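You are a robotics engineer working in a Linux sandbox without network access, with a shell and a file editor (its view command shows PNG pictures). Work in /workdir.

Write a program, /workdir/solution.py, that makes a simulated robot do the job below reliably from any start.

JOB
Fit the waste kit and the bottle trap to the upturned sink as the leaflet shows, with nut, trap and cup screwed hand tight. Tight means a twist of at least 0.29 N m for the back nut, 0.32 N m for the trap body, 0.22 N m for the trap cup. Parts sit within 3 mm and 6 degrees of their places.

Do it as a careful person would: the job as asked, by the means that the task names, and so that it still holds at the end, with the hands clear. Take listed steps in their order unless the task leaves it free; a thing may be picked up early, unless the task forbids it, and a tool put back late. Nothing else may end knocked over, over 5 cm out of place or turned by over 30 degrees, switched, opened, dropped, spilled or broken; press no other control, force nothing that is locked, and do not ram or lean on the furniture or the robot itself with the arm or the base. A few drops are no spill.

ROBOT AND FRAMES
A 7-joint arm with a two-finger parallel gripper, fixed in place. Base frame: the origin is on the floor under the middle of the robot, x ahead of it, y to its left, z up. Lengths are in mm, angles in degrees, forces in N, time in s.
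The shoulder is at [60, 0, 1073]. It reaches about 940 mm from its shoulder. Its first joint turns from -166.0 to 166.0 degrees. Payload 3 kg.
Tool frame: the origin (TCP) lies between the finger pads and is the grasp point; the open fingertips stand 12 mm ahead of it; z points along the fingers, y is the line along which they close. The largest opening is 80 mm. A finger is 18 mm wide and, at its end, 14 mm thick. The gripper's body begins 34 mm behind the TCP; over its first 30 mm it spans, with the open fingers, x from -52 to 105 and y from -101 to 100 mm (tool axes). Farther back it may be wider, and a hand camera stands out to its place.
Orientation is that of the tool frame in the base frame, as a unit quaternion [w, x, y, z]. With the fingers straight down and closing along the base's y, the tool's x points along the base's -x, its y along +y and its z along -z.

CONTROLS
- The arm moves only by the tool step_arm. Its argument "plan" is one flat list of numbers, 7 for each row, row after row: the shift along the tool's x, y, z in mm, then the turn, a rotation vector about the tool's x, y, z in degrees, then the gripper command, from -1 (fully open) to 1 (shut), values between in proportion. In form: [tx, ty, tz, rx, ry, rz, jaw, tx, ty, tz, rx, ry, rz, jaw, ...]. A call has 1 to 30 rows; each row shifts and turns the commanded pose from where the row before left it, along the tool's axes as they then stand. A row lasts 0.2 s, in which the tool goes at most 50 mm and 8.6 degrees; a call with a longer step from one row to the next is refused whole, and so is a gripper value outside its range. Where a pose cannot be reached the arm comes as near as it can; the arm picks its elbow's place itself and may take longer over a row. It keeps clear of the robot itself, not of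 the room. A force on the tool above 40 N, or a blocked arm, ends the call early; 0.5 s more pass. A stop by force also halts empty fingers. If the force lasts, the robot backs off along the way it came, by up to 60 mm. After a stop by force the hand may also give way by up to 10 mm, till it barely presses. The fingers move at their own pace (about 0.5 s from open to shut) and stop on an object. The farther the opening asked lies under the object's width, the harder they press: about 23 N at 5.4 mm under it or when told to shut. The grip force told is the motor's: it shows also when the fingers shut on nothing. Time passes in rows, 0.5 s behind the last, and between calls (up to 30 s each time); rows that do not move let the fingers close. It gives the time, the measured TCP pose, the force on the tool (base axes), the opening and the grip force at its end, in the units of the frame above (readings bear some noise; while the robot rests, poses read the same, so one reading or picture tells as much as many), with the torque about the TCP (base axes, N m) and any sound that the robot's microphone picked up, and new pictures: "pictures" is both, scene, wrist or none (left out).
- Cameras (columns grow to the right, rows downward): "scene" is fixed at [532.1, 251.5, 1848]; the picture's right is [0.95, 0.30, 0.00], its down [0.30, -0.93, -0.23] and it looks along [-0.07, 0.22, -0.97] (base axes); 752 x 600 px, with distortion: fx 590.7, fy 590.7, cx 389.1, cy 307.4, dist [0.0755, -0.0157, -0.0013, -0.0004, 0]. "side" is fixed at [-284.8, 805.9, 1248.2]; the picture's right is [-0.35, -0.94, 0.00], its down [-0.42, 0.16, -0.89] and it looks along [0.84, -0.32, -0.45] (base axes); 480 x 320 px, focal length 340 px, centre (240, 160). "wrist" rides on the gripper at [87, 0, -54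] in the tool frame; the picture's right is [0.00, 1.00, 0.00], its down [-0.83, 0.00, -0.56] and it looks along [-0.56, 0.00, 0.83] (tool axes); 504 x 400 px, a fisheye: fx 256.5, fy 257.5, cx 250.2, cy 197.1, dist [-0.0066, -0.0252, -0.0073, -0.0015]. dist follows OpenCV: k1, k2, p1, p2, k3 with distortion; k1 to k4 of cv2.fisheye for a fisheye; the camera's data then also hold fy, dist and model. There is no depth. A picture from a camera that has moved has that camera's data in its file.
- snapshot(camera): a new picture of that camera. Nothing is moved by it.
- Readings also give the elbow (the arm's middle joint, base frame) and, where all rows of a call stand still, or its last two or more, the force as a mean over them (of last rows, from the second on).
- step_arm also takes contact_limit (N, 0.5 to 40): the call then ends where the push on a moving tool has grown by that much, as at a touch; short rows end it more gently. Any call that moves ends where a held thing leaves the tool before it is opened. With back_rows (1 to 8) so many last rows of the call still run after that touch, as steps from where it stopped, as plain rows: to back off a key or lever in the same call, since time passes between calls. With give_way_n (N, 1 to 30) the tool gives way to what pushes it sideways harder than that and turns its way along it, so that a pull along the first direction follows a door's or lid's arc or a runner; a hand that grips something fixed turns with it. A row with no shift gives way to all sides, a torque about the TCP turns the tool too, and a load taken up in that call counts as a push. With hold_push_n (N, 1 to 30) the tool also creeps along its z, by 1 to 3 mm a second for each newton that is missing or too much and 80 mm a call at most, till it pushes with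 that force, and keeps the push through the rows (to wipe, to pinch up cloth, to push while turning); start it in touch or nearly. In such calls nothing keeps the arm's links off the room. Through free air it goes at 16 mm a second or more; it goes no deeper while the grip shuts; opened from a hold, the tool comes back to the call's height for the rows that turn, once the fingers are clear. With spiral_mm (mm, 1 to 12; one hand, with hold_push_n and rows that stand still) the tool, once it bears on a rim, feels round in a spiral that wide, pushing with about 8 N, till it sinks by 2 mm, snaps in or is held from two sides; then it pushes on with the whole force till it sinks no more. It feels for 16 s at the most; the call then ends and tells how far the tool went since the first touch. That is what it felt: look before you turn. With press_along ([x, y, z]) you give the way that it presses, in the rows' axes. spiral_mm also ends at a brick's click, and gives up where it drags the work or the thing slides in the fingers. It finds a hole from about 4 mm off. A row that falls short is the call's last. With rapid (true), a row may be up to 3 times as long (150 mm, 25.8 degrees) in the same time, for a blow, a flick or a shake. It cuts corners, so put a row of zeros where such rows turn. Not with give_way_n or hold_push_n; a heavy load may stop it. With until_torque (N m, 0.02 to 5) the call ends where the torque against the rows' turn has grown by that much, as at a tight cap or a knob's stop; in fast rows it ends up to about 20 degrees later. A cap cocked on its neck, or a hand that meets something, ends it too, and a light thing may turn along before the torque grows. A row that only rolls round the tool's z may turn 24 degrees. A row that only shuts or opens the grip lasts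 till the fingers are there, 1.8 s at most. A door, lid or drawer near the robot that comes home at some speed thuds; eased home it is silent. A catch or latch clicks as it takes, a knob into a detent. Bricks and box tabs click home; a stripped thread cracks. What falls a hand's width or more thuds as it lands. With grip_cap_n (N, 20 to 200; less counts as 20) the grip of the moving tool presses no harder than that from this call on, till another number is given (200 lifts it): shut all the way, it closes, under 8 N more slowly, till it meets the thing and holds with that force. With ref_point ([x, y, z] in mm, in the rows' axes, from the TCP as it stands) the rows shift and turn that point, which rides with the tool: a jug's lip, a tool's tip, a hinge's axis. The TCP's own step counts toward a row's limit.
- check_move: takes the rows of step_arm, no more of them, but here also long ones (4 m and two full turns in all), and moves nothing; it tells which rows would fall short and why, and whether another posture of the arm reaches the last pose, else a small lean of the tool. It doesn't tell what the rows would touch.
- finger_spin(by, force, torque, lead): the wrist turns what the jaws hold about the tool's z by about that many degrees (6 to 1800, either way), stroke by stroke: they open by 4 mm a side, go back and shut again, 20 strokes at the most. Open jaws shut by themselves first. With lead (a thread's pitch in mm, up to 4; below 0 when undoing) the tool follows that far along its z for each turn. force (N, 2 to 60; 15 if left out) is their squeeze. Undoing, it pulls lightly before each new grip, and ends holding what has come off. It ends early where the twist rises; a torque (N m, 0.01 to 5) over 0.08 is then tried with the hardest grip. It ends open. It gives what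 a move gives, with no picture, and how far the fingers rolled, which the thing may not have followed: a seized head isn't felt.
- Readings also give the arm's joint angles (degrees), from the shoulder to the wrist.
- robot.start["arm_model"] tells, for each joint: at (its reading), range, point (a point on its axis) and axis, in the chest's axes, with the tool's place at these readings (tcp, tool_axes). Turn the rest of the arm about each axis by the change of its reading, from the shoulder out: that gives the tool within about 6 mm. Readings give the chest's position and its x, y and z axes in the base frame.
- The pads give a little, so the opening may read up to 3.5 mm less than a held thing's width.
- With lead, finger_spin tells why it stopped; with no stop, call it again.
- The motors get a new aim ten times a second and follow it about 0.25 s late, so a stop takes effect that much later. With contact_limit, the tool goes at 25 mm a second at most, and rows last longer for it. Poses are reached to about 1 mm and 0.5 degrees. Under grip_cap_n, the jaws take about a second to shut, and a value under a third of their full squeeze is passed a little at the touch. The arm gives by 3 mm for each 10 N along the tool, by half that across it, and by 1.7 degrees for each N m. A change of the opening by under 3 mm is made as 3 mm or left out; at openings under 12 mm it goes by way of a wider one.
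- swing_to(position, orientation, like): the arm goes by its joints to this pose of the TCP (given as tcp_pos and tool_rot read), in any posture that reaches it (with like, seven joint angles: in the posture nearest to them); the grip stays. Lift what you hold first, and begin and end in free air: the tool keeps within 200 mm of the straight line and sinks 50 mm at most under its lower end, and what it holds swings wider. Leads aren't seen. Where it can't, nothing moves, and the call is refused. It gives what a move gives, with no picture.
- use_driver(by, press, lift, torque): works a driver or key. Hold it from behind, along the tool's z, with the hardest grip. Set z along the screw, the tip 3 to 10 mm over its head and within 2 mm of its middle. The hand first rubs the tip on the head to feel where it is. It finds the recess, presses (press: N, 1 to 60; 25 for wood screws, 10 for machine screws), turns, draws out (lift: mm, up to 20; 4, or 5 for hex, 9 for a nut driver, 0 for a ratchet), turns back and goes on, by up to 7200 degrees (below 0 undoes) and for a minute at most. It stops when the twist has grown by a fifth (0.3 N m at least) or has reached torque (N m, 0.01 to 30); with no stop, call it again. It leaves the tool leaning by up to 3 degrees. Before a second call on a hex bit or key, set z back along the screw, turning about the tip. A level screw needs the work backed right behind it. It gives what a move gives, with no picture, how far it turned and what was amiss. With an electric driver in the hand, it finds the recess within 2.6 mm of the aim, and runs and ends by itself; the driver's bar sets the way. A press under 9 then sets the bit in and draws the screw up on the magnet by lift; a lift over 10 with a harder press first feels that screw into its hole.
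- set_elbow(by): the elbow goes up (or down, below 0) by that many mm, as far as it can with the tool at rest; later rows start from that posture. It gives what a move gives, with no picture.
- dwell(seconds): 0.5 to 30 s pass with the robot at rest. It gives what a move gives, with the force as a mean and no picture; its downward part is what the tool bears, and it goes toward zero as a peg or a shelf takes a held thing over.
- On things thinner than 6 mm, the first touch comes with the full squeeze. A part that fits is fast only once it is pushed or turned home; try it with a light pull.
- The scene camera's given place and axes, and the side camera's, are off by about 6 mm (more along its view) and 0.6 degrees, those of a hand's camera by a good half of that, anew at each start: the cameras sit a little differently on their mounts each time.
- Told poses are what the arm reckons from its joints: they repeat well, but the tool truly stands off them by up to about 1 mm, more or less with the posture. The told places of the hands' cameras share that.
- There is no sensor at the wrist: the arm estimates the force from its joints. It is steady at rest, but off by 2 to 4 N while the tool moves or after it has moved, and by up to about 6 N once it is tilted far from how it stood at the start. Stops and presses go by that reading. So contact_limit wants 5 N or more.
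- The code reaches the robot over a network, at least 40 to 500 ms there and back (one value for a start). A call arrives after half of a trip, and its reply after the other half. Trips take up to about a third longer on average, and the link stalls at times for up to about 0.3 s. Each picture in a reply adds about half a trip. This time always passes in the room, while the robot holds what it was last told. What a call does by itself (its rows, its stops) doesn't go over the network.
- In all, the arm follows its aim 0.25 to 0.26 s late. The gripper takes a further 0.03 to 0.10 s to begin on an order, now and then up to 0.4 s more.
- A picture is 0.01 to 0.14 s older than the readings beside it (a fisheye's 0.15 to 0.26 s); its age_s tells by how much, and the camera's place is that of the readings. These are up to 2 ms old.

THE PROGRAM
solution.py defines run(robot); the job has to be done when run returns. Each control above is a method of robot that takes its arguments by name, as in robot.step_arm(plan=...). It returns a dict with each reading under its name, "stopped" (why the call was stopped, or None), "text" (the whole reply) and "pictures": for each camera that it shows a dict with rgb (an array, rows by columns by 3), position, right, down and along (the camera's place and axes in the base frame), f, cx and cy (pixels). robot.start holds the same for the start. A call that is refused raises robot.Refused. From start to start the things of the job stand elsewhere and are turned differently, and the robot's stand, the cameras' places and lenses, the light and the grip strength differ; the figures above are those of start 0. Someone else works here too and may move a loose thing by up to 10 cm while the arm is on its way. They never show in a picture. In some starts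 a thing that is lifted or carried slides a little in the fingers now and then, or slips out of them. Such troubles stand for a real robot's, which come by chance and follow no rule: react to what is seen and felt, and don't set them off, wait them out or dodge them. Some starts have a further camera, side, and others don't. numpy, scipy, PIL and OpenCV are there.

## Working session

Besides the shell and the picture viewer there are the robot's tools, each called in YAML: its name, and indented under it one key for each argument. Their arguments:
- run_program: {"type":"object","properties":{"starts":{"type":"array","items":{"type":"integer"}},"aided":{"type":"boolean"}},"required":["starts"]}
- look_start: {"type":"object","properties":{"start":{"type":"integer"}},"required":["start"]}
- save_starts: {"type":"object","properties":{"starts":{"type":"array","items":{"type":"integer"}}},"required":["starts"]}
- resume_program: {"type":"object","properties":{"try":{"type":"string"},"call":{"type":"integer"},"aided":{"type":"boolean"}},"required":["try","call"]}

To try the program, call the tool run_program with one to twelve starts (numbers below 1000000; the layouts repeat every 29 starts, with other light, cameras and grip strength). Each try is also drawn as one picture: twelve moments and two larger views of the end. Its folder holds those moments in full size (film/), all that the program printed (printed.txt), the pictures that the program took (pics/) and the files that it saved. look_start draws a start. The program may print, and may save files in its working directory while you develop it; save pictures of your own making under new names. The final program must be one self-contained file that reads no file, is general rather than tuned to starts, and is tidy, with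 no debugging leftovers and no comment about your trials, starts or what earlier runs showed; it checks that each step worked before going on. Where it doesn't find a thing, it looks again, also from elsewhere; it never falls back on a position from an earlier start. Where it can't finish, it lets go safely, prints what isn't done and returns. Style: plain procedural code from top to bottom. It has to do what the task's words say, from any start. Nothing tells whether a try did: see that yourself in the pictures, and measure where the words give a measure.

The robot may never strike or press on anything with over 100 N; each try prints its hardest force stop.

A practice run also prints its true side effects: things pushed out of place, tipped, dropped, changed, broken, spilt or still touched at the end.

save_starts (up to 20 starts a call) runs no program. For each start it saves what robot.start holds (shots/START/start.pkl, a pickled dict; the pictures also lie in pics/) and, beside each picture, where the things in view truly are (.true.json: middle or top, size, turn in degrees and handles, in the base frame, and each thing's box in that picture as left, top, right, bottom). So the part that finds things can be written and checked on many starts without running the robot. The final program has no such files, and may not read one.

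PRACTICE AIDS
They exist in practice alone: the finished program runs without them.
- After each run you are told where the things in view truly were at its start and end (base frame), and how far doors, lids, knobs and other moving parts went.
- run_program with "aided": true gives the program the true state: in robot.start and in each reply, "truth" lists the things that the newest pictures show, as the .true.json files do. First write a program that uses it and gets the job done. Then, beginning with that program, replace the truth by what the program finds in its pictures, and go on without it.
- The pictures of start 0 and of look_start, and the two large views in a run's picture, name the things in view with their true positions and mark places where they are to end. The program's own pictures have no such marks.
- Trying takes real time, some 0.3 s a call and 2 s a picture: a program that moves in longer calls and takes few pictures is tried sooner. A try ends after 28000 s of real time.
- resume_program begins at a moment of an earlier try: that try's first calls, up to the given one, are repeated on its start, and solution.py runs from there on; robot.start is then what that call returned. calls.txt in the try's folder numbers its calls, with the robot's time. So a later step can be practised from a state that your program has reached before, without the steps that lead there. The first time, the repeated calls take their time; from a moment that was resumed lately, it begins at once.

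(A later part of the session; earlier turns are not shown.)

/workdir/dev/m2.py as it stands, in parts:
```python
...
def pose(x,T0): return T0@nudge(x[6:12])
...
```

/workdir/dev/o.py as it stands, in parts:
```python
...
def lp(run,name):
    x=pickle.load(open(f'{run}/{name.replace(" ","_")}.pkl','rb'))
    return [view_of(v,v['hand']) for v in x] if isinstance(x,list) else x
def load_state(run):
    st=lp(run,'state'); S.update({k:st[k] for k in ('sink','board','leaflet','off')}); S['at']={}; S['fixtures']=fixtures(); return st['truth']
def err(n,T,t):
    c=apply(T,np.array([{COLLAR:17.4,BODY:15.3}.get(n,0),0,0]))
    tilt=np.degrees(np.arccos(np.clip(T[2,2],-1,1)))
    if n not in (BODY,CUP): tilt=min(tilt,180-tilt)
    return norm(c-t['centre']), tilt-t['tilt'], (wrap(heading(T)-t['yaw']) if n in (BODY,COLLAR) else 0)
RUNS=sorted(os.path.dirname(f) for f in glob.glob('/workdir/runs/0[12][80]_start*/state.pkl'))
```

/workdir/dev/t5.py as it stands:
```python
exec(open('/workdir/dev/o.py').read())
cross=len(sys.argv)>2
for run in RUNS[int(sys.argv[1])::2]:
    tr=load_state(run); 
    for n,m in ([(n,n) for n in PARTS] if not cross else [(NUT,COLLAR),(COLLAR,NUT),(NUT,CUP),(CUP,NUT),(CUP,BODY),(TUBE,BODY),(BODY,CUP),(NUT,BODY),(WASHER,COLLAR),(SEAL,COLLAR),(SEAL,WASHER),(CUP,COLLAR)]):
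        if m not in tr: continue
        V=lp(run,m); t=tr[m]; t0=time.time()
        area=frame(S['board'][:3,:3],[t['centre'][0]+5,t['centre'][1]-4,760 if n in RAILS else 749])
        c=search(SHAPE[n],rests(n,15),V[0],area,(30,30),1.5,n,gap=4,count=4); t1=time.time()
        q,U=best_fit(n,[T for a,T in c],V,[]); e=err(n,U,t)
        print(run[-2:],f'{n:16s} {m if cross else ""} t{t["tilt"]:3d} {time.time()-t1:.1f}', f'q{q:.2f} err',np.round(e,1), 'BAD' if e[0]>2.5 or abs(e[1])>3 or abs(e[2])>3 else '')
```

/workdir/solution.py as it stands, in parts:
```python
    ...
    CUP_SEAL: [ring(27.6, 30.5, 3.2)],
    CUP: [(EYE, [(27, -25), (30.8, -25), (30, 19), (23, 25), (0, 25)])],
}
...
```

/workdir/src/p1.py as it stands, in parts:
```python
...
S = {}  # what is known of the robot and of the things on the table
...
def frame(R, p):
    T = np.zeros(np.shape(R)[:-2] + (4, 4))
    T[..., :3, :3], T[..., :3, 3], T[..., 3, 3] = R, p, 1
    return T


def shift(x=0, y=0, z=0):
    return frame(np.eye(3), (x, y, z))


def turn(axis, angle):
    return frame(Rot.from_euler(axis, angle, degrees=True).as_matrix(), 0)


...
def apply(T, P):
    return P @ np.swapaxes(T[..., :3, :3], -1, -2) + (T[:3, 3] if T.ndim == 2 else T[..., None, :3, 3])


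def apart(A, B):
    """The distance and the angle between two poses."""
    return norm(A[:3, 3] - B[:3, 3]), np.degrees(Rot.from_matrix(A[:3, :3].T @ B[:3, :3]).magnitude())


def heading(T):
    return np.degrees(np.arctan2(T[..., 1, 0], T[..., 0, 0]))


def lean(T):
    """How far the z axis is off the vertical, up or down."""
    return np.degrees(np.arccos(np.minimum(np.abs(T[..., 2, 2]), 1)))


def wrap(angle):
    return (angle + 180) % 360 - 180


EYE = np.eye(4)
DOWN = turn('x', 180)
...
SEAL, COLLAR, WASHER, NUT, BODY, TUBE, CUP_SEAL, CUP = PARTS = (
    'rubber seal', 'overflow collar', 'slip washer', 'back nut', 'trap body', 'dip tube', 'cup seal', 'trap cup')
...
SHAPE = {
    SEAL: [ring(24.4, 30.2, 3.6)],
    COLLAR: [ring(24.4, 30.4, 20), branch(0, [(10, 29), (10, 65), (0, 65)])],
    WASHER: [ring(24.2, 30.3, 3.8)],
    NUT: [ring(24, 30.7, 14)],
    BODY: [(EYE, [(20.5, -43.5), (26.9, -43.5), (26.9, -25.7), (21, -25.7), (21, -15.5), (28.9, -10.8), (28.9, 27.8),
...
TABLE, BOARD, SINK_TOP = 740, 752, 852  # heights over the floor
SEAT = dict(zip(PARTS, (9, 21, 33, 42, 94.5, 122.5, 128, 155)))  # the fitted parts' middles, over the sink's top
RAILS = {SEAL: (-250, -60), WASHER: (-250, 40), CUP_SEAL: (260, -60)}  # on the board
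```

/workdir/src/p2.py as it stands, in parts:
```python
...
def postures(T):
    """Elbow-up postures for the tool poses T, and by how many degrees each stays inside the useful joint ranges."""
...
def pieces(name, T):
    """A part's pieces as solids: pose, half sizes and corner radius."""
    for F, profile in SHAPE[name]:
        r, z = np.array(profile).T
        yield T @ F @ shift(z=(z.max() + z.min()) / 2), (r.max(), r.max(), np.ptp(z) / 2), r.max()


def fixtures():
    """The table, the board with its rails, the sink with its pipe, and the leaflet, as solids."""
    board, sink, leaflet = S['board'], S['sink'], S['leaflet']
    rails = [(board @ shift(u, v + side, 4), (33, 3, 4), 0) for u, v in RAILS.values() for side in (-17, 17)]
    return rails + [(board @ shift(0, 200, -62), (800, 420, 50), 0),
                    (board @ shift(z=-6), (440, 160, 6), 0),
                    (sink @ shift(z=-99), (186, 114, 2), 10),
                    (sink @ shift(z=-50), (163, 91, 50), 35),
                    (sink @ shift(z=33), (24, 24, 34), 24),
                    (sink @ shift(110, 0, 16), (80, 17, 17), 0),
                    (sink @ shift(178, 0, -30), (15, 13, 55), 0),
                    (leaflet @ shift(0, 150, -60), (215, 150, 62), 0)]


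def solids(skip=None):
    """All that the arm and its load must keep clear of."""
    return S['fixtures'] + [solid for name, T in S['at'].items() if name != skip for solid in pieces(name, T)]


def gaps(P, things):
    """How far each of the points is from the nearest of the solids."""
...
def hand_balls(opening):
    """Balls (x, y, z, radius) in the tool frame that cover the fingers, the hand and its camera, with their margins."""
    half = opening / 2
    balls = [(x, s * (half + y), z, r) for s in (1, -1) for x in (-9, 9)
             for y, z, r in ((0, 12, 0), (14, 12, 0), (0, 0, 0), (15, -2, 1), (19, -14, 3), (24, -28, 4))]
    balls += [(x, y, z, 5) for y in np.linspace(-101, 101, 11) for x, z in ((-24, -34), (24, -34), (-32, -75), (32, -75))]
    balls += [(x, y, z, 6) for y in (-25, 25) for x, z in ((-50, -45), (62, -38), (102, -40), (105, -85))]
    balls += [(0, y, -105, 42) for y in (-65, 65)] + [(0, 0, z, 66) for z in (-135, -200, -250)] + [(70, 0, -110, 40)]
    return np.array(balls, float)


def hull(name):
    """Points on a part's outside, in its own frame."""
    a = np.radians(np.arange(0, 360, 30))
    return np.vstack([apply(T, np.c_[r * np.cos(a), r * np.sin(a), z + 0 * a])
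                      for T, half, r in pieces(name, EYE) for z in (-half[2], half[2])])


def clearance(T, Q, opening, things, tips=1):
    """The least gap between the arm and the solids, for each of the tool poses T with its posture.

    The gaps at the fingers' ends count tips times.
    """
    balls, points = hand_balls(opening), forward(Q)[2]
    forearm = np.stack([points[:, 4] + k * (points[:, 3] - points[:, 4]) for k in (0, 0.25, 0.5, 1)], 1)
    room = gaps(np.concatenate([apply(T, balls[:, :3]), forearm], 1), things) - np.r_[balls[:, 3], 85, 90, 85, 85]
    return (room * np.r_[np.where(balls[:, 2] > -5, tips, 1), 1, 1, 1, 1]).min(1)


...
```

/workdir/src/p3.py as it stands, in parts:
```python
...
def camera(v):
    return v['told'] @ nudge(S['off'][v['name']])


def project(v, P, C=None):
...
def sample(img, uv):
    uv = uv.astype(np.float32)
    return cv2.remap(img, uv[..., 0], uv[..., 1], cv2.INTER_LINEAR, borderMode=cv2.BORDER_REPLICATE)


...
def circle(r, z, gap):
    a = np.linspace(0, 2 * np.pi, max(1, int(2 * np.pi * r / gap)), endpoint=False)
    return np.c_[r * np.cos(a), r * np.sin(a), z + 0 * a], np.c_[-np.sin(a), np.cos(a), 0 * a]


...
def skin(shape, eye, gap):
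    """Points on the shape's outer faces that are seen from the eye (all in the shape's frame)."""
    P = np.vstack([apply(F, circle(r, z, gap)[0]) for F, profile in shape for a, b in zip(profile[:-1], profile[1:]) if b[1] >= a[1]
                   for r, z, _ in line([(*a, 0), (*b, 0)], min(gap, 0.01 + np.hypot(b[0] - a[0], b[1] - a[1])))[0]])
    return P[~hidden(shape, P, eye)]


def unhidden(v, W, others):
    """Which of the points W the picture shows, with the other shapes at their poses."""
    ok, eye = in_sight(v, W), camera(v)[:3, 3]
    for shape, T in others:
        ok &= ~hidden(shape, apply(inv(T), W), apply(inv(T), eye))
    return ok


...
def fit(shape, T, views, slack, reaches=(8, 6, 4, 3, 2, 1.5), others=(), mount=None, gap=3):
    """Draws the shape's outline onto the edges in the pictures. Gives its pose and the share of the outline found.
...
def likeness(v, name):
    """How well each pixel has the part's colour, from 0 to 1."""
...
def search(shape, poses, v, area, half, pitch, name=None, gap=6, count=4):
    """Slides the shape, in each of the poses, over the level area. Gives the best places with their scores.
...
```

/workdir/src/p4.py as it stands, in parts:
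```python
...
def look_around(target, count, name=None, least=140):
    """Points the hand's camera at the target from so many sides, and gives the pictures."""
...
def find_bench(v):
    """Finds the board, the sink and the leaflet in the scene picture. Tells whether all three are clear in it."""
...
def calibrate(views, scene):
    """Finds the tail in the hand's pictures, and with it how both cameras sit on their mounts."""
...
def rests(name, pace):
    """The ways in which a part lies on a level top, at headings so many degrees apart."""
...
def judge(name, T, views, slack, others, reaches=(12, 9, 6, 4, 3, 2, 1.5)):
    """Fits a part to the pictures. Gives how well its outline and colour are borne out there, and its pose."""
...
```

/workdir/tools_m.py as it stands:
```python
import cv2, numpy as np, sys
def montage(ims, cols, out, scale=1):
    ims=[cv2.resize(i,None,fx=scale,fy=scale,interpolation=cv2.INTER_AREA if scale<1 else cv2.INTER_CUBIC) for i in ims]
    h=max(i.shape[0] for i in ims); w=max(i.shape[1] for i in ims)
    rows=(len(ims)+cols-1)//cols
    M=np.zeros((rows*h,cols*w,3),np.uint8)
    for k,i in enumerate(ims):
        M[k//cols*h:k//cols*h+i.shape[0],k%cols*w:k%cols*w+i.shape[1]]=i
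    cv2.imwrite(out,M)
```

```bash
cd /workdir
sed -i 's/CUP: \[(EYE, \[(27, -25), (30.8, -25), (30, 19), (23, 25), (0, 25)\])\]/CUP: [(EYE, [(27, -25), (31.2, -25), (30, 18.5), (23, 25), (0, 25)])]/' src/p1.py && grep -n "CUP: \[" src/p1.py && cat src/p4.py && sed -n '/^def route/,$p' src/p2.py
```

```text
109:    CUP: [(EYE, [(27, -25), (31.2, -25), (30, 18.5), (23, 25), (0, 25)])],


# ---------------------------------------------------------------- finding the things

SCENE_SLACK, WRIST_SLACK = [5, 5, 8, 0.6, 0.6, 0.6], [4, 4, 4, 0.4, 0.4, 0.4]  # how far a camera may sit off its told pose


def look(name='wrist'):
    reply = step([np.zeros(6)], pictures=name)
    return view_of(reply['pictures'][name], (S['tool'], S['opening']) if name == 'wrist' else None)


def look_from_above(side):
    """Swings the arm off the table, to its left (1) or right (-1), and gives the scene camera's picture."""
    travel(shift(*S['points'][0][:2], 1150) @ turn('z', 40 + 75 * side) @ shift(430) @ turn('z', 180) @ DOWN)
    return look('scene')


def look_around(target, count, name=None, least=140):
    """Points the hand's camera at the target from so many sides, and gives the pictures."""
    ways = np.array([(a, b, d) for a in range(0, 360, 15) for b in (0, 15, 30) for d in least + np.array([0, 30, 60, 100, 140])])
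    poses = np.array([shift(*target) @ turn('z', a) @ turn('y', b) @ DOWN @ shift(0.56 * d - 87, 0, 54 - 0.83 * d) for a, b, d in ways])
    Q, margin = postures(poses)
    sight = target + np.linspace(0.3, 1, 8)[:, None] * (apply(poses, np.array([[87, 0, -54]])) - target)
    cost = ways[:, 1] / 15 + ways[:, 2] / 60 + np.maximum(0, 25 - gaps(sight, solids(name)).min(1)) / 6
    cost[(margin < 5) | (clearance(poses, Q, 80, solids()) < 20) | (poses[:, 2, 3] < SINK_TOP + 15)] = np.inf
    if np.isinf(cost.min()):
        raise RuntimeError('the camera cannot be brought there')
    views = []
    for _ in range(count):
        i = (cost + np.abs(Q - S['reply']['joint angles']).max(1) / 120).argmin()
        travel(poses[i])
        views.append(look())
        cost += 4 * np.maximum(0, np.cos(np.radians(ways[:, 0] - ways[i, 0])))
    return views


def find_flat(shape, poses, v, area, half, pitch, gap, slack):
    """The best fit of a large shape in the scene picture, with the share of its outline found."""
    found = search(shape, poses, v, area, half, pitch, gap=2 * gap, count=6)
    return max((fit(shape, T, [v], slack, gap=gap) for _, T in found), key=lambda f: f[1])


def find_bench(v):
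    """Finds the board, the sink and the leaflet in the scene picture. Tells whether all three are clear in it."""
    eye, along = v['told'][:3, 3], v['told'][:3, 2]
    middle, level = shift(*eye + along * (BOARD - eye[2]) / along[2]), (9, 9, 0.1, 0.01, 0.01, 2)
    S.pop('sink', None)
    board, a = find_flat(PLANK, [turn('z', a) for a in np.arange(-135, 45, 1.5)], v, middle, (350, 350), 7, 10, level)
    board, a = fit(PLANK, board, [v], (30, 30, 0.1, 0.01, 0.01, 5), mount=SCENE_SLACK, gap=10)
    poses = [shift(z=SINK_TOP - BOARD) @ turn('z', a) for a in range(0, 360, 3)]
    S['sink'], b = find_flat(SINK, poses, v, board, (200, 80), 3, 4, level)
    poses = [shift(z=TABLE - BOARD) @ turn('z', a) @ turn('x', 62) for a in range(-36, 37, 2)]
    S['leaflet'], c = find_flat(SHEET, poses, v, board @ shift(0, 270), (250, 130), 5, 6, (9, 9, 0.1, 1, 1, 2))
    S['board'] = board
    S['fixtures'] = fixtures()
    return min(a, b, c) > 0.4


def calibrate(views, scene):
    """Finds the tail in the hand's pictures, and with it how both cameras sit on their mounts."""
    seen = [fit(TAIL, search(TAIL, [EYE], v, S['sink'], (30, 30), 1, gap=3)[0][1], [v], (3, 3, 6, 0.1, 0.1, 0.01))[0] for v in views]
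    A = np.vstack([np.c_[np.eye(3)[:, :2], -v['told'][:3, :3]] for v in views])
    x = np.linalg.lstsq(A, np.concatenate([T[:3, 3] - [0, 0, SINK_TOP] for T in seen]), rcond=None)[0]
    S['off']['wrist'][:3] = x[2:]
    sink = frame(S['sink'][:3, :3], [*x[:2], SINK_TOP])
    sink, share = fit(TAIL + PAD, sink, views, (3, 3, 0.2, 0.01, 0.01, 1), (5, 4, 3, 2, 2, 1.5), mount=WRIST_SLACK)
    for key in ('board', 'leaflet', 'sink'):
        S[key] = sink @ inv(S['sink']) @ S[key]
    S['fixtures'] = fixtures()
    bench = moved(PLANK, S['board']) + moved(SINK, S['sink'])
    fit(bench, EYE, [scene], [0.001] * 6, (12, 10, 8, 6, 4, 3, 2, 1.5), mount=SCENE_SLACK, gap=6)
    return share > 0.5


def rests(name, pace):
    """The ways in which a part lies on a level top, at headings so many degrees apart."""
    r, z = np.array(SHAPE[name][0][1]).T
    ways = [shift(z=z.max())]
    if name in (BODY, CUP):
        ways.append(shift(z=z.max()) @ DOWN)
    if name in (TUBE, CUP):
        ways.append(shift(z=r.max()) @ turn('x', 90))
    if name == BODY:
        ways += [shift(z=29) @ turn('y', 7) @ turn('x', a) for a in (86.5, -86.5)]
    return np.array([turn('z', a) @ T for T in ways for a in (range(0, 360, pace) if len(SHAPE[name]) > 1 or lean(T) > 1 else [0])])


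def judge(name, T, views, slack, others, reaches=(12, 9, 6, 4, 3, 2, 1.5)):
    """Fits a part to the pictures. Gives how well its outline and colour are borne out there, and its pose."""
    T, share = fit(SHAPE[name], T, views, slack, reaches, others)
    seen = [0]
    for v in views:
        W = apply(T, skin(SHAPE[name], apply(inv(T), camera(v)[:3, 3]), 4))
        seen += list(sample(likeness(v, name), project(v, W)[None])[0][unhidden(v, W, others)])
    S['parts'] = share, np.mean(seen)
    return share * np.mean(seen) ** 0.5, T


def best_fit(name, starts, views, others):
    """The best fit of a part from any of the starts, also with those tipped and turned."""
    jolts = [EYE] + [turn(axis, a) for axis in 'xy' for a in (-20, 20)]
    best = max((judge(name, T @ jolt, views, (6, 6, 6, 12, 12, 8), others) for T in starts for jolt in jolts), key=lambda f: f[0])
    jolts = [turn(axis, a) for axis in 'xy' for a in (-8, 8)] + [turn('z', a) for a in range(0, 360, 15 if len(SHAPE[name]) > 1 else 360)]
    return max((judge(name, best[1] @ jolt, views, (4, 4, 4, 8, 8, 8), others, (8, 6, 4, 3, 2, 1.5)) for jolt in jolts), key=lambda f: f[0])
def route(goal):
    """The lowest way to a pose that clears all things: up, across by the joints, and down."""
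    name, now = S['held'], np.array(S['reply']['joint angles'])
    for height in range(int(min(S['tool'][2, 3], goal[2, 3])), 1300, 25):
        ends = np.array([raised(S['tool'], height), raised(goal, height)])
        a, b = postures(ends)[0]
        a[6] = now[6] + wrap(a[6] - now[6])
        distance = apart(*ends)[0]
        Q = np.linspace(a, b, int(max(distance / 20, np.abs(b - a).max() / 6)) + 2)
        way = forward(Q)[0]
        way[[0, -1]] = ends
        room = clearance(way, Q, S['opening'], solids(name))
        if name:
            room = np.minimum(room, gaps(apply(way @ S['grip'], hull(name)), solids(name)).min(1))
        if room.min() > 18 or (distance < 60 and room.min() > min(room[0], room[-1]) - 2 > 3):
            break
    return [*way, goal]


def travel(goal):
    """Goes to a pose in free air, and keeps the elbow up."""
    why = follow(route(goal))
    if why == SHORT or abs(S['reply']['joint angles'][2]) > 20 > lean(goal) and not why:
        note(S['robot'].set_elbow(by=100))
    if why == SHORT:
        why = follow(route(goal))
    if why:
        raise RuntimeError(why)
```

```bash
cd /workdir && python3 - <<'E'
s=open('src/p1.py').read()
s=s.replace('''RAILS = {''','''RINGS = SEAL, WASHER, CUP_SEAL
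RAILS = {''',1)
open('src/p1.py','w').write(s)

s=open('src/p2.py').read()
s=s.replace('''    return rails + [(board @ shift(0, 200, -62), (800, 420, 50), 0),
                    (board @ shift(z=-6), (440, 160, 6), 0),
                    (sink @ shift(z=-99), (186, 114, 2), 10),
                    (sink @ shift(z=-50), (163, 91, 50), 35),
                    (sink @ shift(z=33), (24, 24, 34), 24),
                    (sink @ shift(110, 0, 16), (80, 17, 17), 0),
                    (sink @ shift(178, 0, -30), (15, 13, 55), 0),
                    (leaflet @ shift(0, 150, -60), (215, 150, 62), 0)]
''','''    return [(board @ shift(0, 200, -62), (800, 420, 50), 0),
            (board @ shift(z=-6), (440, 160, 6), 0),
            (sink @ shift(z=-99), (186, 114, 2), 10),
            (sink @ shift(z=-50), (163, 91, 50), 35),
            (sink @ shift(z=33), (24, 24, 34), 24),
            (sink @ shift(110, 0, 16), (80, 17, 17), 0),
            (sink @ shift(178, 0, -30), (15, 13, 55), 0),
            (leaflet @ shift(0, 150, -60), (215, 150, 62), 0), *rails]
''')
a=s.index('def hull'); b=s.index('def clearance')
s=s[:a]+'''def hull(name):
    """Points on a part's rims, in its own frame."""
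    return np.vstack([apply(F, circle(r, z, 12)[0]) for F, profile in SHAPE[name] for r, z in dict.fromkeys(profile)])


'''+s[b:]
s=s.replace("for s in (1, -1) for x in (-9, 9)\n","for s in (1, -1) for x in (-9, 0, 9)\n")
s=s.replace("((-24, -34), (24, -34), (-32, -75), (32, -75))]","((-24, -34), (0, -34), (24, -34), (-32, -75), (32, -75))]")
s=s.replace('''        room = clearance(way, Q, S['opening'], solids(name))
        if name:
            room = np.minimum(room, gaps(apply(way @ S['grip'], hull(name)), solids(name)).min(1))
''','''        things = solids(name) + [(shift(z=BOARD), (2000, 2000, 75), 0)] * int(distance > 60)  # loose parts may stand anywhere
        room = clearance(way, Q, S['opening'], things)
        if name:
            room = np.minimum(room, gaps(apply(way @ S['grip'], hull(name)), things).min(1))
''')
open('src/p2.py','w').write(s)

s=open('src/p4.py').read()
a=s.index('def judge')
s=s[:a]+'''def judge(name, T, views, slack, others, reaches=(12, 9, 6, 4, 3, 2, 1.5)):
    """Fits a part to the pictures. Gives how well its outline and colour are borne out there, and its pose."""
    T, share = fit(SHAPE[name], T, views, slack, reaches, others)
    alike = [0]
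    for v in views:
        W = apply(T, skin(SHAPE[name], apply(inv(T), camera(v)[:3, 3]), 4))
        if len(W):
            alike += list(sample(likeness(v, name), project(v, W)[None])[0][unhidden(v, W, others)])
    sunk = gaps(apply(T, hull(name)), S['fixtures'][:1]).min() < -4
    return share * np.mean(alike) ** 0.5 * (0.5 if sunk else 1), T


def best(fits):
    return max(fits, key=lambda f: f[0])


def best_fit(name, starts, views, others):
    """The best fit of a part from any of the starts, also with those tipped and turned."""
    jolts = [EYE] + [turn(axis, a) for axis in 'xy' for a in (-20, 20)]
    T = best(judge(name, T @ jolt, views, (6, 6, 6, 12, 12, 8), others) for T in starts for jolt in jolts)[1]
    jolts = [turn(axis, a) for axis in 'xy' for a in (-8, 8)] + [turn('z', a) for a in range(0, 360, 15 if name in KEYED else 360)]
    return best(judge(name, T @ jolt, views, (4, 4, 4, 8, 8, 8), others, (8, 6, 4, 3, 2, 1.5)) for jolt in jolts)


def neighbours(name, T):
    """The other parts that stand near enough to hide some of this one."""
    return [(SHAPE[other], U) for other, U in S['at'].items() if other != name and apart(T, U)[0] < 150]


def vacant(name, T):
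    """Whether no other thing takes up that place."""
    return gaps(T[None, :3, 3] + [0, 0, 5], solids(name))[0] > 0


def candidates(name, v):
    """The likeliest places of a part in a picture of the whole bench: on the table, the board or the sink."""
    found = (search(SHAPE[name], rests(name, 15), v, S['board'] @ shift(0, 50, -3), (620, 250), 2.5, name, gap=5, count=60)
             + search(SHAPE[name], rests(name, 30), v, S['sink'], (130, 70), 2.5, name, gap=5))
    places = []
    for score, T in sorted(found, key=lambda f: -f[0]):
        on_tail = norm(T[:2, 3] - S['sink'][:2, 3]) < 45
        if score > 0.35 and vacant(name, T) and not on_tail and all(apart(T, U)[0] > 40 for U in places):
            places.append(T)
    return places[:3]


def guesses(name):
    """Where a part may be: where it was seen last, then what new pictures from more and more places suggest."""
    yield from [S['at'].pop(name)] if name in S['at'] else candidates(name, S['scene'])
    S['scene'] = look_from_above(near_side())
    yield from candidates(name, S['scene'])
    for u in (-300, 300, 0):
        yield from candidates(name, look_around(apply(S['board'], np.array([u, 0, 0])), 1, least=330)[0])


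def locate(name):
    """Finds a loose part and measures its pose from close by."""
    for guess in guesses(name):
        views, others = look_around(guess[:3, 3], 2, name), neighbours(name, guess)
        floor = SINK_TOP if guess[2, 3] > SINK_TOP else BOARD + (4 if name in RINGS else -3)
        area = frame(S['board'][:3, :3], [*guess[:2, 3], floor])
        starts = [T for _, T in search(SHAPE[name], rests(name, 15), views[0], area, (30, 30), 1.5, name, gap=4)]
        quality, T = best_fit(name, starts + [guess], views, others)
        if quality > 0.48 and vacant(name, T):
            if lean(T) < 7:
                level = shift(*T[:3, 3]) @ turn('z', heading(T if name in KEYED else area)) @ (EYE if T[2, 2] > 0 else DOWN)
                T = fit(SHAPE[name], level, views, (3, 3, 3, 0.01, 0.01, 3), (4, 3, 2, 1.5), others)[0]
            S['at'][name] = T
            return
    raise RuntimeError(f'the {name} is not to be found')


def survey():
    """Finds the bench and all the parts."""
    for side in (near_side(), -near_side()):
        S['scene'] = look_from_above(side)
        if find_bench(S['scene']) and calibrate(look_around(S['sink'][:3, 3] + [0, 0, 45], 4), S['scene']):
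            break
    else:
        raise RuntimeError('the sink is not to be found')
    for name in PARTS:
        locate(name)
'''
s=s.replace('''def look_from_above''','''def near_side():
    return 1 if S['reply']['joint angles'][0] > 40 else -1


def look_from_above''')
s=s.replace("if len(SHAPE[name]) > 1 or lean(T) > 1","if name in KEYED or lean(T) > 1")
s=s.replace('''    return max((fit(shape, T, [v], slack, gap=gap) for _, T in found), key=lambda f: f[1])''','''    return max((fit(shape, T, [v], slack, gap=gap) for _, T in found), key=lambda f: f[1])''')
open('src/p4.py','w').write(s)
s=open('src/p1.py').read()
s=s.replace("RINGS = SEAL, WASHER, CUP_SEAL\n","RINGS = SEAL, WASHER, CUP_SEAL\nKEYED = COLLAR, BODY  # their branches must point to the overflow pipe, along the sink's x\n")
open('src/p1.py','w').write(s)
E
cat > src/p5.py <<'E'


# ---------------------------------------------------------------- choosing a grasp

WIDTH = dict(zip(PARTS, (6.6, 60.4, 7.5, 61.2, 53, 32.3, 3.8, 61)))  # the opening with the part in the grip
# A grip: the end of the part that faces the hand, the TCP's offset from the axis, and how far down the fingers go.
GRIPS = {name: [(EYE, side * radius, floor) for side in (1, -1) for floor in (-5, -1.2)]
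         for name, radius in zip(RINGS, (27.3, 27.3, 29))}
GRIPS.update({COLLAR: [(EYE, 0, -6)], NUT: [(EYE, 0, -5)], TUBE: [(EYE, 0, 24)],
              BODY: [(EYE, 0, 33.5), (DOWN, 0, 25)], CUP: [(EYE, 0, -4), (DOWN, 0, 2)]})


def gape(name):
    """The opening with which the fingers pass a part."""
    return WIDTH[name] + (16 if name in RINGS else 12)


def grasps(name):
    """The tool poses, in the part's frame, in which the hand touches it with its pads alone, and a cost for each."""
    G, cost = [], []
    for end, side, floor in GRIPS[name]:
        for tilt in (0, 8, 15, 22, 30, 45, 60, 75, 90)[:5 if side else 9]:
            c, s = np.cos(np.radians(tilt)), np.sin(np.radians(tilt))
            for sign in (1, -1)[:2 if tilt else 1]:
                g = shift(sign * 6 * s * s, side, floor + 12 * c + 9 * s) @ turn('y', sign * tilt) @ DOWN
                G += [end @ turn('z', a) @ g for a in range(0, 360, 15)]
                cost += [tilt / 45 + (2 if side and floor > -2 else 0)] * 24
    G, cost = np.array(G), np.array(cost)
    if name not in RINGS:
        barrel, *branches = pieces(name, EYE)
        for opening, things, least in ((gape(name), [barrel], 0.5), (WIDTH[name], branches, 2.5), (gape(name), branches, 2.5)):
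            balls = hand_balls(opening)
            cost[(gaps(apply(G, balls[:, :3]), things) - balls[:, 3]).min(1) < least] = np.inf
    return G[cost < np.inf], cost[cost < np.inf]


def effort(name, poses, G):
    """For each pose of the part and each grasp: the cost of taking or leaving it so, infinite if the arm cannot."""
    tools = (shift(z=2) @ poses[:, None] @ G).reshape(-1, 4, 4)
    cost = np.where(tools[:, 2, 2] < 0.1, lean(tools) / 60, np.inf)
    for back in (0, 20, 50):
        ok = cost < np.inf
        if ok.any():
            T = tools[ok] @ shift(z=-back)
            Q, margin = postures(T)
            room = clearance(T, Q, gape(name), solids(name), tips=3)
            cost[ok] += np.where((margin > 2) & (room > 3), np.maximum(0, 12 - room) / 3 + np.maximum(0, 15 - margin) / 12, np.inf)
    return cost.reshape(len(poses), len(G))


def stack_top(name):
    """How high the tail and the fitted parts stand over the sink's top, before this part goes on."""
    return max([67] + [SEAT[other] + half_height(other) for other in PARTS[:PARTS.index(name)]])


def half_height(name):
    return hull(name)[:, 2].max()


def hover_costs(name, G):
    """The poses of a part just over the stack, and for each with each grasp the cost of holding it there."""
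    headings = [0] if name in KEYED else range(0, 360, 30)
    poses = np.array([S['sink'] @ shift(z=stack_top(name) + half_height(name) + 20) @ turn('z', a) for a in headings])
    Q, margin = postures((poses[:, None] @ G).reshape(-1, 4, 4))
    cost = np.where(margin > 3, np.maximum(0, 30 - margin) / 15 + np.abs(Q[:, 6] + 60) / 150, np.inf)
    return poses, cost.reshape(len(poses), len(G))


def fitting_costs(name, G):
    """For each grasp: the cost of fitting the part with it, infinite if it does not serve for that."""
    tilt, askew = np.degrees(np.arccos(np.clip(-G[:, 2, 2], -1, 1))), np.degrees(np.arcsin(np.minimum(np.abs(G[:, 0, 1]), 1)))
    ok = tilt < (16 if name in RINGS or name == COLLAR else 1)
    if name in KEYED:
        ok &= askew < 31 if name == COLLAR else askew > 89
    cost = np.full(len(G), np.inf)
    cost[ok] = hover_costs(name, G[ok])[1].min(0) + tilt[ok] / 8 + (askew[ok] / 30 if name == COLLAR else 0)
    return cost


def free_poses(name):
    """Poses in which a part can be put down on the roomiest spots of the board."""
    things = solids(name)[2:]
    spots = apply(S['board'], np.mgrid[-400:401:20, -120:121:20, :1].reshape(3, -1).T)
    merit = np.minimum(gaps(spots, things), 110) - np.maximum(0, np.abs(norm((spots - S['points'][0])[:, :2], axis=1) - 600) - 130)
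    poses = []
    for _ in range(7):
        spot = spots[merit.argmax()]
        merit[norm(spots - spot, axis=1) < 75] = -np.inf
        poses += list(frame(S['board'][:3, :3], spot) @ rests(name, 30))
    P = apply(np.array(poses), hull(name))
    low, outside = P[..., 2] < BOARD + 8, (np.abs(apply(inv(S['board']), P)[..., :2]) > (436, 156)).any(-1)
    return np.array(poses)[(gaps(P, things).min(1) > 10) & ~(low & outside).any(1)]


def plan(name):
    """Chooses a grasp. Gives the part's pose, the grasp, and where to put the part down for a better one, if need be."""
    G, cost = grasps(name)
    T = S['at'][name]
    frames = np.array([T] if name in (BODY, CUP) else [T, T @ DOWN])
    take = effort(name, frames, G)
    frames, take, fitting = frames[take.argmin(0)], take.min(0) + cost, fitting_costs(name, G)
    i = (take + fitting).argmin()
    if take[i] + fitting[i] < 14:
        return frames[i], G[i], None
    poses, first = free_poses(name), np.argsort(take)[:60]
    if len(poses):
        price = np.where((np.abs(G[:, 2, 2]) < 0.01) & (G[:, 2, 3] > 0), 25, fitting)  # a level grasp at the top can stand it up
        onward = (effort(name, poses, G[price < np.inf]) + price[price < np.inf]).min(1)
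        total = take[first] + effort(name, poses, G[first]) + (onward + norm(poses[:, :3, 3] - T[:3, 3], axis=1) / 300)[:, None]
        p, k = np.unravel_index(total.argmin(), total.shape)
        if total[p, k] + 4 < take[i] + fitting[i]:
            return frames[first[k]], G[first[k]], poses[p]
    if take[i] + fitting[i] == np.inf:
        raise RuntimeError(f'the {name} cannot be grasped where it lies')
    return frames[i], G[i], None
E
cat > dev/t8.py <<'E'
exec(open('/workdir/dev/o.py').read())
def desc(name,T,g,P):
    W=T@g; Q,m=postures(W[None])
    s=f"tilt{np.degrees(np.arccos(np.clip(-g[2,2],-1,1))):.0f} lean{lean(W):.0f} m{m[0]:.0f} room{clearance(W[None],Q,gape(name),solids(name))[0]:.1f}"
    if name in RINGS: s+=f" z{g[2,3]:.0f} az{wrap(heading(W)+45):.0f}"
    if P is not None: s+=f" -> {(inv(S['board'])@P)[:2,3].round()} {'up' if P[2,2]>.9 else 'LYING' if abs(P[2,2])<.9 else 'DOWN'} lean{lean(P@g):.0f} |"
    return s
for run in RUNS[int(sys.argv[1])::2]:
    tr=load_state(run); 
    for n in PARTS:
        V=lp(run,n); t=tr[n]
        area=frame(S['board'][:3,:3],[t['centre'][0]+5,t['centre'][1]-4,756 if n in RAILS else 749])
        q,T=best_fit(n,[T for a,T in search(SHAPE[n],rests(n,15),V[0],area,(30,30),1.5,n,gap=4)],V,[])
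        if lean(T)<7: T=shift(*T[:3,3])@turn('z',heading(T if n in KEYED else area))
        e=err(n,T,t)
        if e[0]>3 or q<.55: print('BAD',n,q,e)
        S['at'][n]=T
    pickle.dump(S['at'],open(run+'/at.pkl','wb'))
    for n in PARTS:
        t0=time.time(); out=''
        try:
            for k in range(4):
                T,g,P=plan(n); out+=' '+desc(n,T,g,P)
                if P is None: break
                S['at'][n]=P
        except RuntimeError as e: out+=' FAIL '+str(e)
        print(run[-2:],f'{n:16s} {time.time()-t0:.1f}s',out)
        S['at'][n]=S['sink']@shift(z=SEAT[n])
E
export OMP_NUM_THREADS=1; (python3 dev/t8.py 0 > tmp/a.txt 2>&1 &  python3 dev/t8.py 1 > tmp/b.txt 2>&1; wait); cat tmp/a.txt tmp/b.txt | sort -k2,3 -s
```

```text
66 back nut         0.2s  tilt0 lean0 m23 room1.9
69 back nut         0.2s  tilt0 lean0 m46 room1.6
75 back nut         0.2s  tilt0 lean0 m27 room1.7
86 back nut         0.2s  tilt0 lean0 m18 room1.7
60 back nut         0.2s  tilt0 lean0 m11 room1.3
70 back nut         0.6s  tilt8 lean12 m29 room2.3 -> [-300.  120.] up lean8 | tilt0 lean0 m19 room2.0
81 back nut         0.2s  tilt0 lean0 m18 room1.3
84 back nut         0.2s  tilt0 lean0 m39 room2.1
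68 back nut         0.5s  tilt30 lean30 m6 room1.6 -> [-380.  -40.] up lean30 | tilt0 lean0 m42 room2.0
72 back nut         0.1s  tilt0 lean20 m25 room2.2
80 back nut         0.1s  tilt0 lean0 m39 room1.4
58 back nut         0.1s  tilt0 lean23 m20 room2.3
67 back nut         0.2s  tilt0 lean0 m17 room1.6
77 back nut         0.1s  tilt0 lean0 m34 room2.4
82 back nut         0.2s  tilt0 lean0 m27 room1.9
66 cup seal         0.5s  tilt15 lean15 m42 room3.7 z9 az-75
69 cup seal         0.5s  tilt0 lean0 m38 room4.8 z7 az-90
75 cup seal         0.6s  tilt0 lean0 m50 room4.2 z7 az-90
86 cup seal         0.5s  tilt0 lean0 m56 room0.7 z11 az-120
60 cup seal         0.6s  tilt0 lean0 m26 room3.3 z7 az-90
70 cup seal         0.5s  tilt0 lean0 m23 room1.0 z11 az-120
81 cup seal         0.5s  tilt0 lean0 m51 room1.4 z7 az-0
84 cup seal         0.6s  tilt0 lean0 m26 room3.5 z7 az-90
68 cup seal         0.5s  tilt0 lean0 m41 room3.0 z7 az-90
72 cup seal         0.5s  tilt0 lean0 m45 room3.0 z7 az-90
80 cup seal         0.5s  tilt8 lean8 m47 room2.4 z8 az-90
58 cup seal         0.6s  tilt0 lean0 m55 room2.9 z7 az-90
67 cup seal         0.6s  tilt0 lean0 m55 room4.3 z7 az-90
77 cup seal         0.5s  tilt0 lean0 m51 room4.5 z7 az-90
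82 cup seal         0.5s  tilt0 lean0 m56 room2.9 z7 az-91
66 dip tube         1.3s  FAIL the dip tube cannot be grasped where it lies
69 dip tube         0.2s  tilt0 lean0 m60 room61.2
75 dip tube         0.2s  tilt0 lean0 m46 room54.2
86 dip tube         1.0s  tilt15 lean15 m14 room31.0 -> [ 400. -120.] up lean15 | tilt0 lean0 m61 room48.3
60 dip tube         0.2s  tilt0 lean0 m23 room61.7
70 dip tube         0.2s  tilt0 lean0 m46 room60.2
81 dip tube         1.2s  tilt22 lean22 m45 room13.0 -> [260.  40.] up lean22 | tilt0 lean0 m40 room11.4
84 dip tube         0.2s  tilt0 lean0 m9 room61.9
68 dip tube         1.4s  tilt22 lean22 m60 room10.9 -> [300.  80.] up lean22 | tilt0 lean0 m56 room58.3
72 dip tube         1.2s  tilt8 lean8 m17 room61.7 -> [380. 120.] up lean8 | tilt0 lean0 m24 room61.5
80 dip tube         1.1s  tilt90 lean14 m22 room1.4 -> [-400. -120.] up lean90 | tilt0 lean0 m56 room61.5
58 dip tube         0.2s  tilt0 lean0 m18 room57.0
67 dip tube         0.2s  tilt0 lean0 m45 room56.1
77 dip tube         0.2s  tilt0 lean0 m10 room61.7
82 dip tube         0.2s  tilt0 lean0 m32 room41.7
66 overflow collar  0.1s  tilt0 lean0 m43 room3.3
69 overflow collar  1.1s  tilt22 lean22 m17 room2.5 -> [-340.  -60.] up lean22 | tilt0 lean0 m45 room3.8
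75 overflow collar  0.1s  tilt8 lean12 m26 room9.5
86 overflow collar  0.1s  tilt15 lean15 m17 room3.0
60 overflow collar  0.1s  tilt0 lean0 m15 room3.6
70 overflow collar  0.1s  tilt0 lean0 m36 room3.9
81 overflow collar  0.1s  tilt0 lean0 m54 room3.2
84 overflow collar  0.1s  tilt0 lean0 m34 room3.4
68 overflow collar  0.1s  tilt0 lean0 m52 room3.1
72 overflow collar  0.1s  tilt0 lean0 m39 room3.2
80 overflow collar  0.1s  tilt0 lean0 m46 room3.3
58 overflow collar  0.1s  tilt0 lean0 m55 room3.6
67 overflow collar  0.1s  tilt0 lean0 m54 room3.4
77 overflow collar  0.1s  tilt15 lean15 m15 room4.2
82 overflow collar  0.1s  tilt0 lean0 m55 room3.3
66 rubber seal      0.5s  tilt0 lean0 m28 room2.1 z7 az105
69 rubber seal      0.5s  tilt8 lean8 m53 room3.5 z8 az-90
75 rubber seal      0.5s  tilt8 lean8 m44 room3.8 z8 az90
86 rubber seal      0.5s  tilt8 lean8 m52 room3.7 z8 az90
60 rubber seal      0.5s  tilt8 lean8 m33 room4.9 z8 az90
70 rubber seal      0.5s  tilt0 lean0 m35 room2.4 z7 az105
81 rubber seal      0.5s  tilt8 lean8 m48 room3.9 z8 az90
84 rubber seal      0.5s  tilt8 lean8 m54 room3.2 z8 az90
68 rubber seal      0.5s  tilt8 lean8 m57 room3.2 z8 az-90
72 rubber seal      0.5s  tilt8 lean8 m50 room4.8 z8 az-90
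80 rubber seal      0.5s  tilt0 lean0 m28 room2.6 z7 az105
58 rubber seal      0.5s  tilt8 lean8 m46 room3.9 z8 az-90
67 rubber seal      0.5s  tilt0 lean0 m39 room2.3 z7 az-105
77 rubber seal      0.5s  tilt0 lean0 m51 room1.8 z7 az-75
82 rubber seal      0.5s  tilt8 lean8 m40 room4.7 z8 az89
66 slip washer      0.5s  tilt0 lean0 m53 room4.0 z7 az-90
69 slip washer      0.5s  tilt0 lean0 m16 room0.9 z11 az-150
75 slip washer      0.5s  tilt0 lean0 m43 room4.5 z7 az90
86 slip washer      0.5s  tilt0 lean0 m28 room0.4 z11 az-150
60 slip washer      0.5s  tilt0 lean0 m51 room3.3 z7 az90
70 slip washer      0.5s  tilt8 lean8 m56 room2.0 z12 az45
81 slip washer      0.5s  tilt15 lean15 m32 room1.0 z9 az-60
84 slip washer      0.5s  tilt0 lean0 m34 room4.5 z7 az-90
68 slip washer      0.5s  tilt0 lean0 m41 room4.4 z7 az90
72 slip washer      0.5s  tilt0 lean0 m47 room3.4 z7 az90
80 slip washer      0.5s  tilt0 lean0 m19 room3.6 z7 az90
58 slip washer      0.5s  tilt8 lean8 m17 room0.6 z12 az-150
67 slip washer      0.5s  tilt8 lean8 m17 room0.1 z12 az-150
77 slip washer      0.5s  tilt8 lean8 m17 room2.1 z12 az45
82 slip washer      0.5s  tilt8 lean8 m20 room2.9 z12 az-151
66 trap body        7.3s  tilt90 lean8 m38 room15.5 -> [380.  60.] LYING lean9 | tilt60 lean34 m6 room5.0 -> [380.  60.] up lean60 | tilt0 lean0 m23 room77.0
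69 trap body        6.1s  tilt105 lean29 m20 room9.8 -> [360. -40.] LYING lean29 | tilt90 lean9 m13 room18.6 -> [360. -40.] up lean90 | tilt0 lean0 m44 room26.5
75 trap body        3.2s  tilt22 lean64 m55 room13.0 -> [ 400. -120.] up lean22 | tilt0 lean0 m50 room20.1
86 trap body        2.9s  tilt90 lean25 m49 room4.6 -> [ 400. -120.] up lean90 | tilt0 lean0 m60 room47.0
60 trap body        3.6s  tilt30 lean55 m54 room12.1 -> [380. 120.] up lean30 | tilt0 lean0 m58 room77.0
70 trap body        6.5s  tilt90 lean23 m27 room17.6 -> [300. 100.] LYING lean8 | tilt60 lean34 m36 room4.3 -> [ 380. -120.] up lean60 | tilt0 lean0 m25 room43.3
81 trap body        3.0s  tilt60 lean37 m19 room3.8 -> [340. -20.] up lean60 | tilt0 lean0 m46 room37.5
84 trap body        3.6s  tilt15 lean53 m21 room18.7 -> [380.  60.] up lean15 | tilt0 lean0 m36 room75.2
68 trap body        3.5s  tilt75 lean15 m12 room4.9 -> [280. 120.] up lean75 | tilt0 lean0 m33 room26.5
72 trap body        3.2s  tilt75 lean18 m42 room7.4 -> [-320. -120.] up lean75 | tilt0 lean0 m28 room69.6
80 trap body        3.2s  tilt8 lean79 m31 room12.0 -> [ 200. -120.] up lean8 | tilt0 lean0 m48 room22.2
58 trap body        6.1s  tilt90 lean24 m30 room2.5 -> [ 340. -120.] LYING lean22 | tilt75 lean14 m57 room8.6 -> [ 340. -120.] up lean75 | tilt0 lean0 m51 room62.7
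67 trap body        2.5s  tilt60 lean34 m36 room5.1 -> [ 360. -120.] up lean60 | tilt0 lean0 m25 room63.0
77 trap body        3.5s  tilt90 lean23 m47 room9.2 -> [ 360. -120.] up lean90 | tilt0 lean0 m22 room63.9
82 trap body        6.6s  tilt105 lean20 m34 room11.8 -> [-380.  120.] LYING lean20 | tilt75 lean25 m26 room7.0 -> [-400. -120.] up lean75 | tilt0 lean0 m26 room77.0
66 trap cup         0.2s  tilt0 lean0 m53 room21.2
69 trap cup         0.2s  tilt0 lean0 m58 room21.8
75 trap cup         0.2s  tilt0 lean0 m19 room21.4
86 trap cup         0.2s  tilt0 lean0 m49 room21.8
BAD trap cup 0.52648239697612 (np.float64(2.3646851425503965), np.float64(0.0), 0)
60 trap cup         2.1s  tilt22 lean22 m14 room10.9 -> [ 400. -120.] up lean22 | tilt0 lean0 m29 room21.0
70 trap cup         0.2s  tilt0 lean0 m46 room21.7
81 trap cup         0.2s  tilt0 lean0 m38 room20.8
84 trap cup         0.2s  tilt0 lean17 m41 room14.8
68 trap cup         0.2s  tilt0 lean0 m32 room21.6
72 trap cup         0.2s  tilt0 lean0 m39 room21.6
80 trap cup         0.2s  tilt0 lean0 m48 room21.8
58 trap cup         0.2s  tilt0 lean0 m55 room21.8
67 trap cup         0.2s  tilt0 lean18 m36 room14.2
77 trap cup         0.2s  tilt0 lean19 m49 room14.1
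82 trap cup         2.2s  tilt45 lean30 m19 room22.4 -> [380.  60.] up lean45 | tilt0 lean0 m24 room21.0
```

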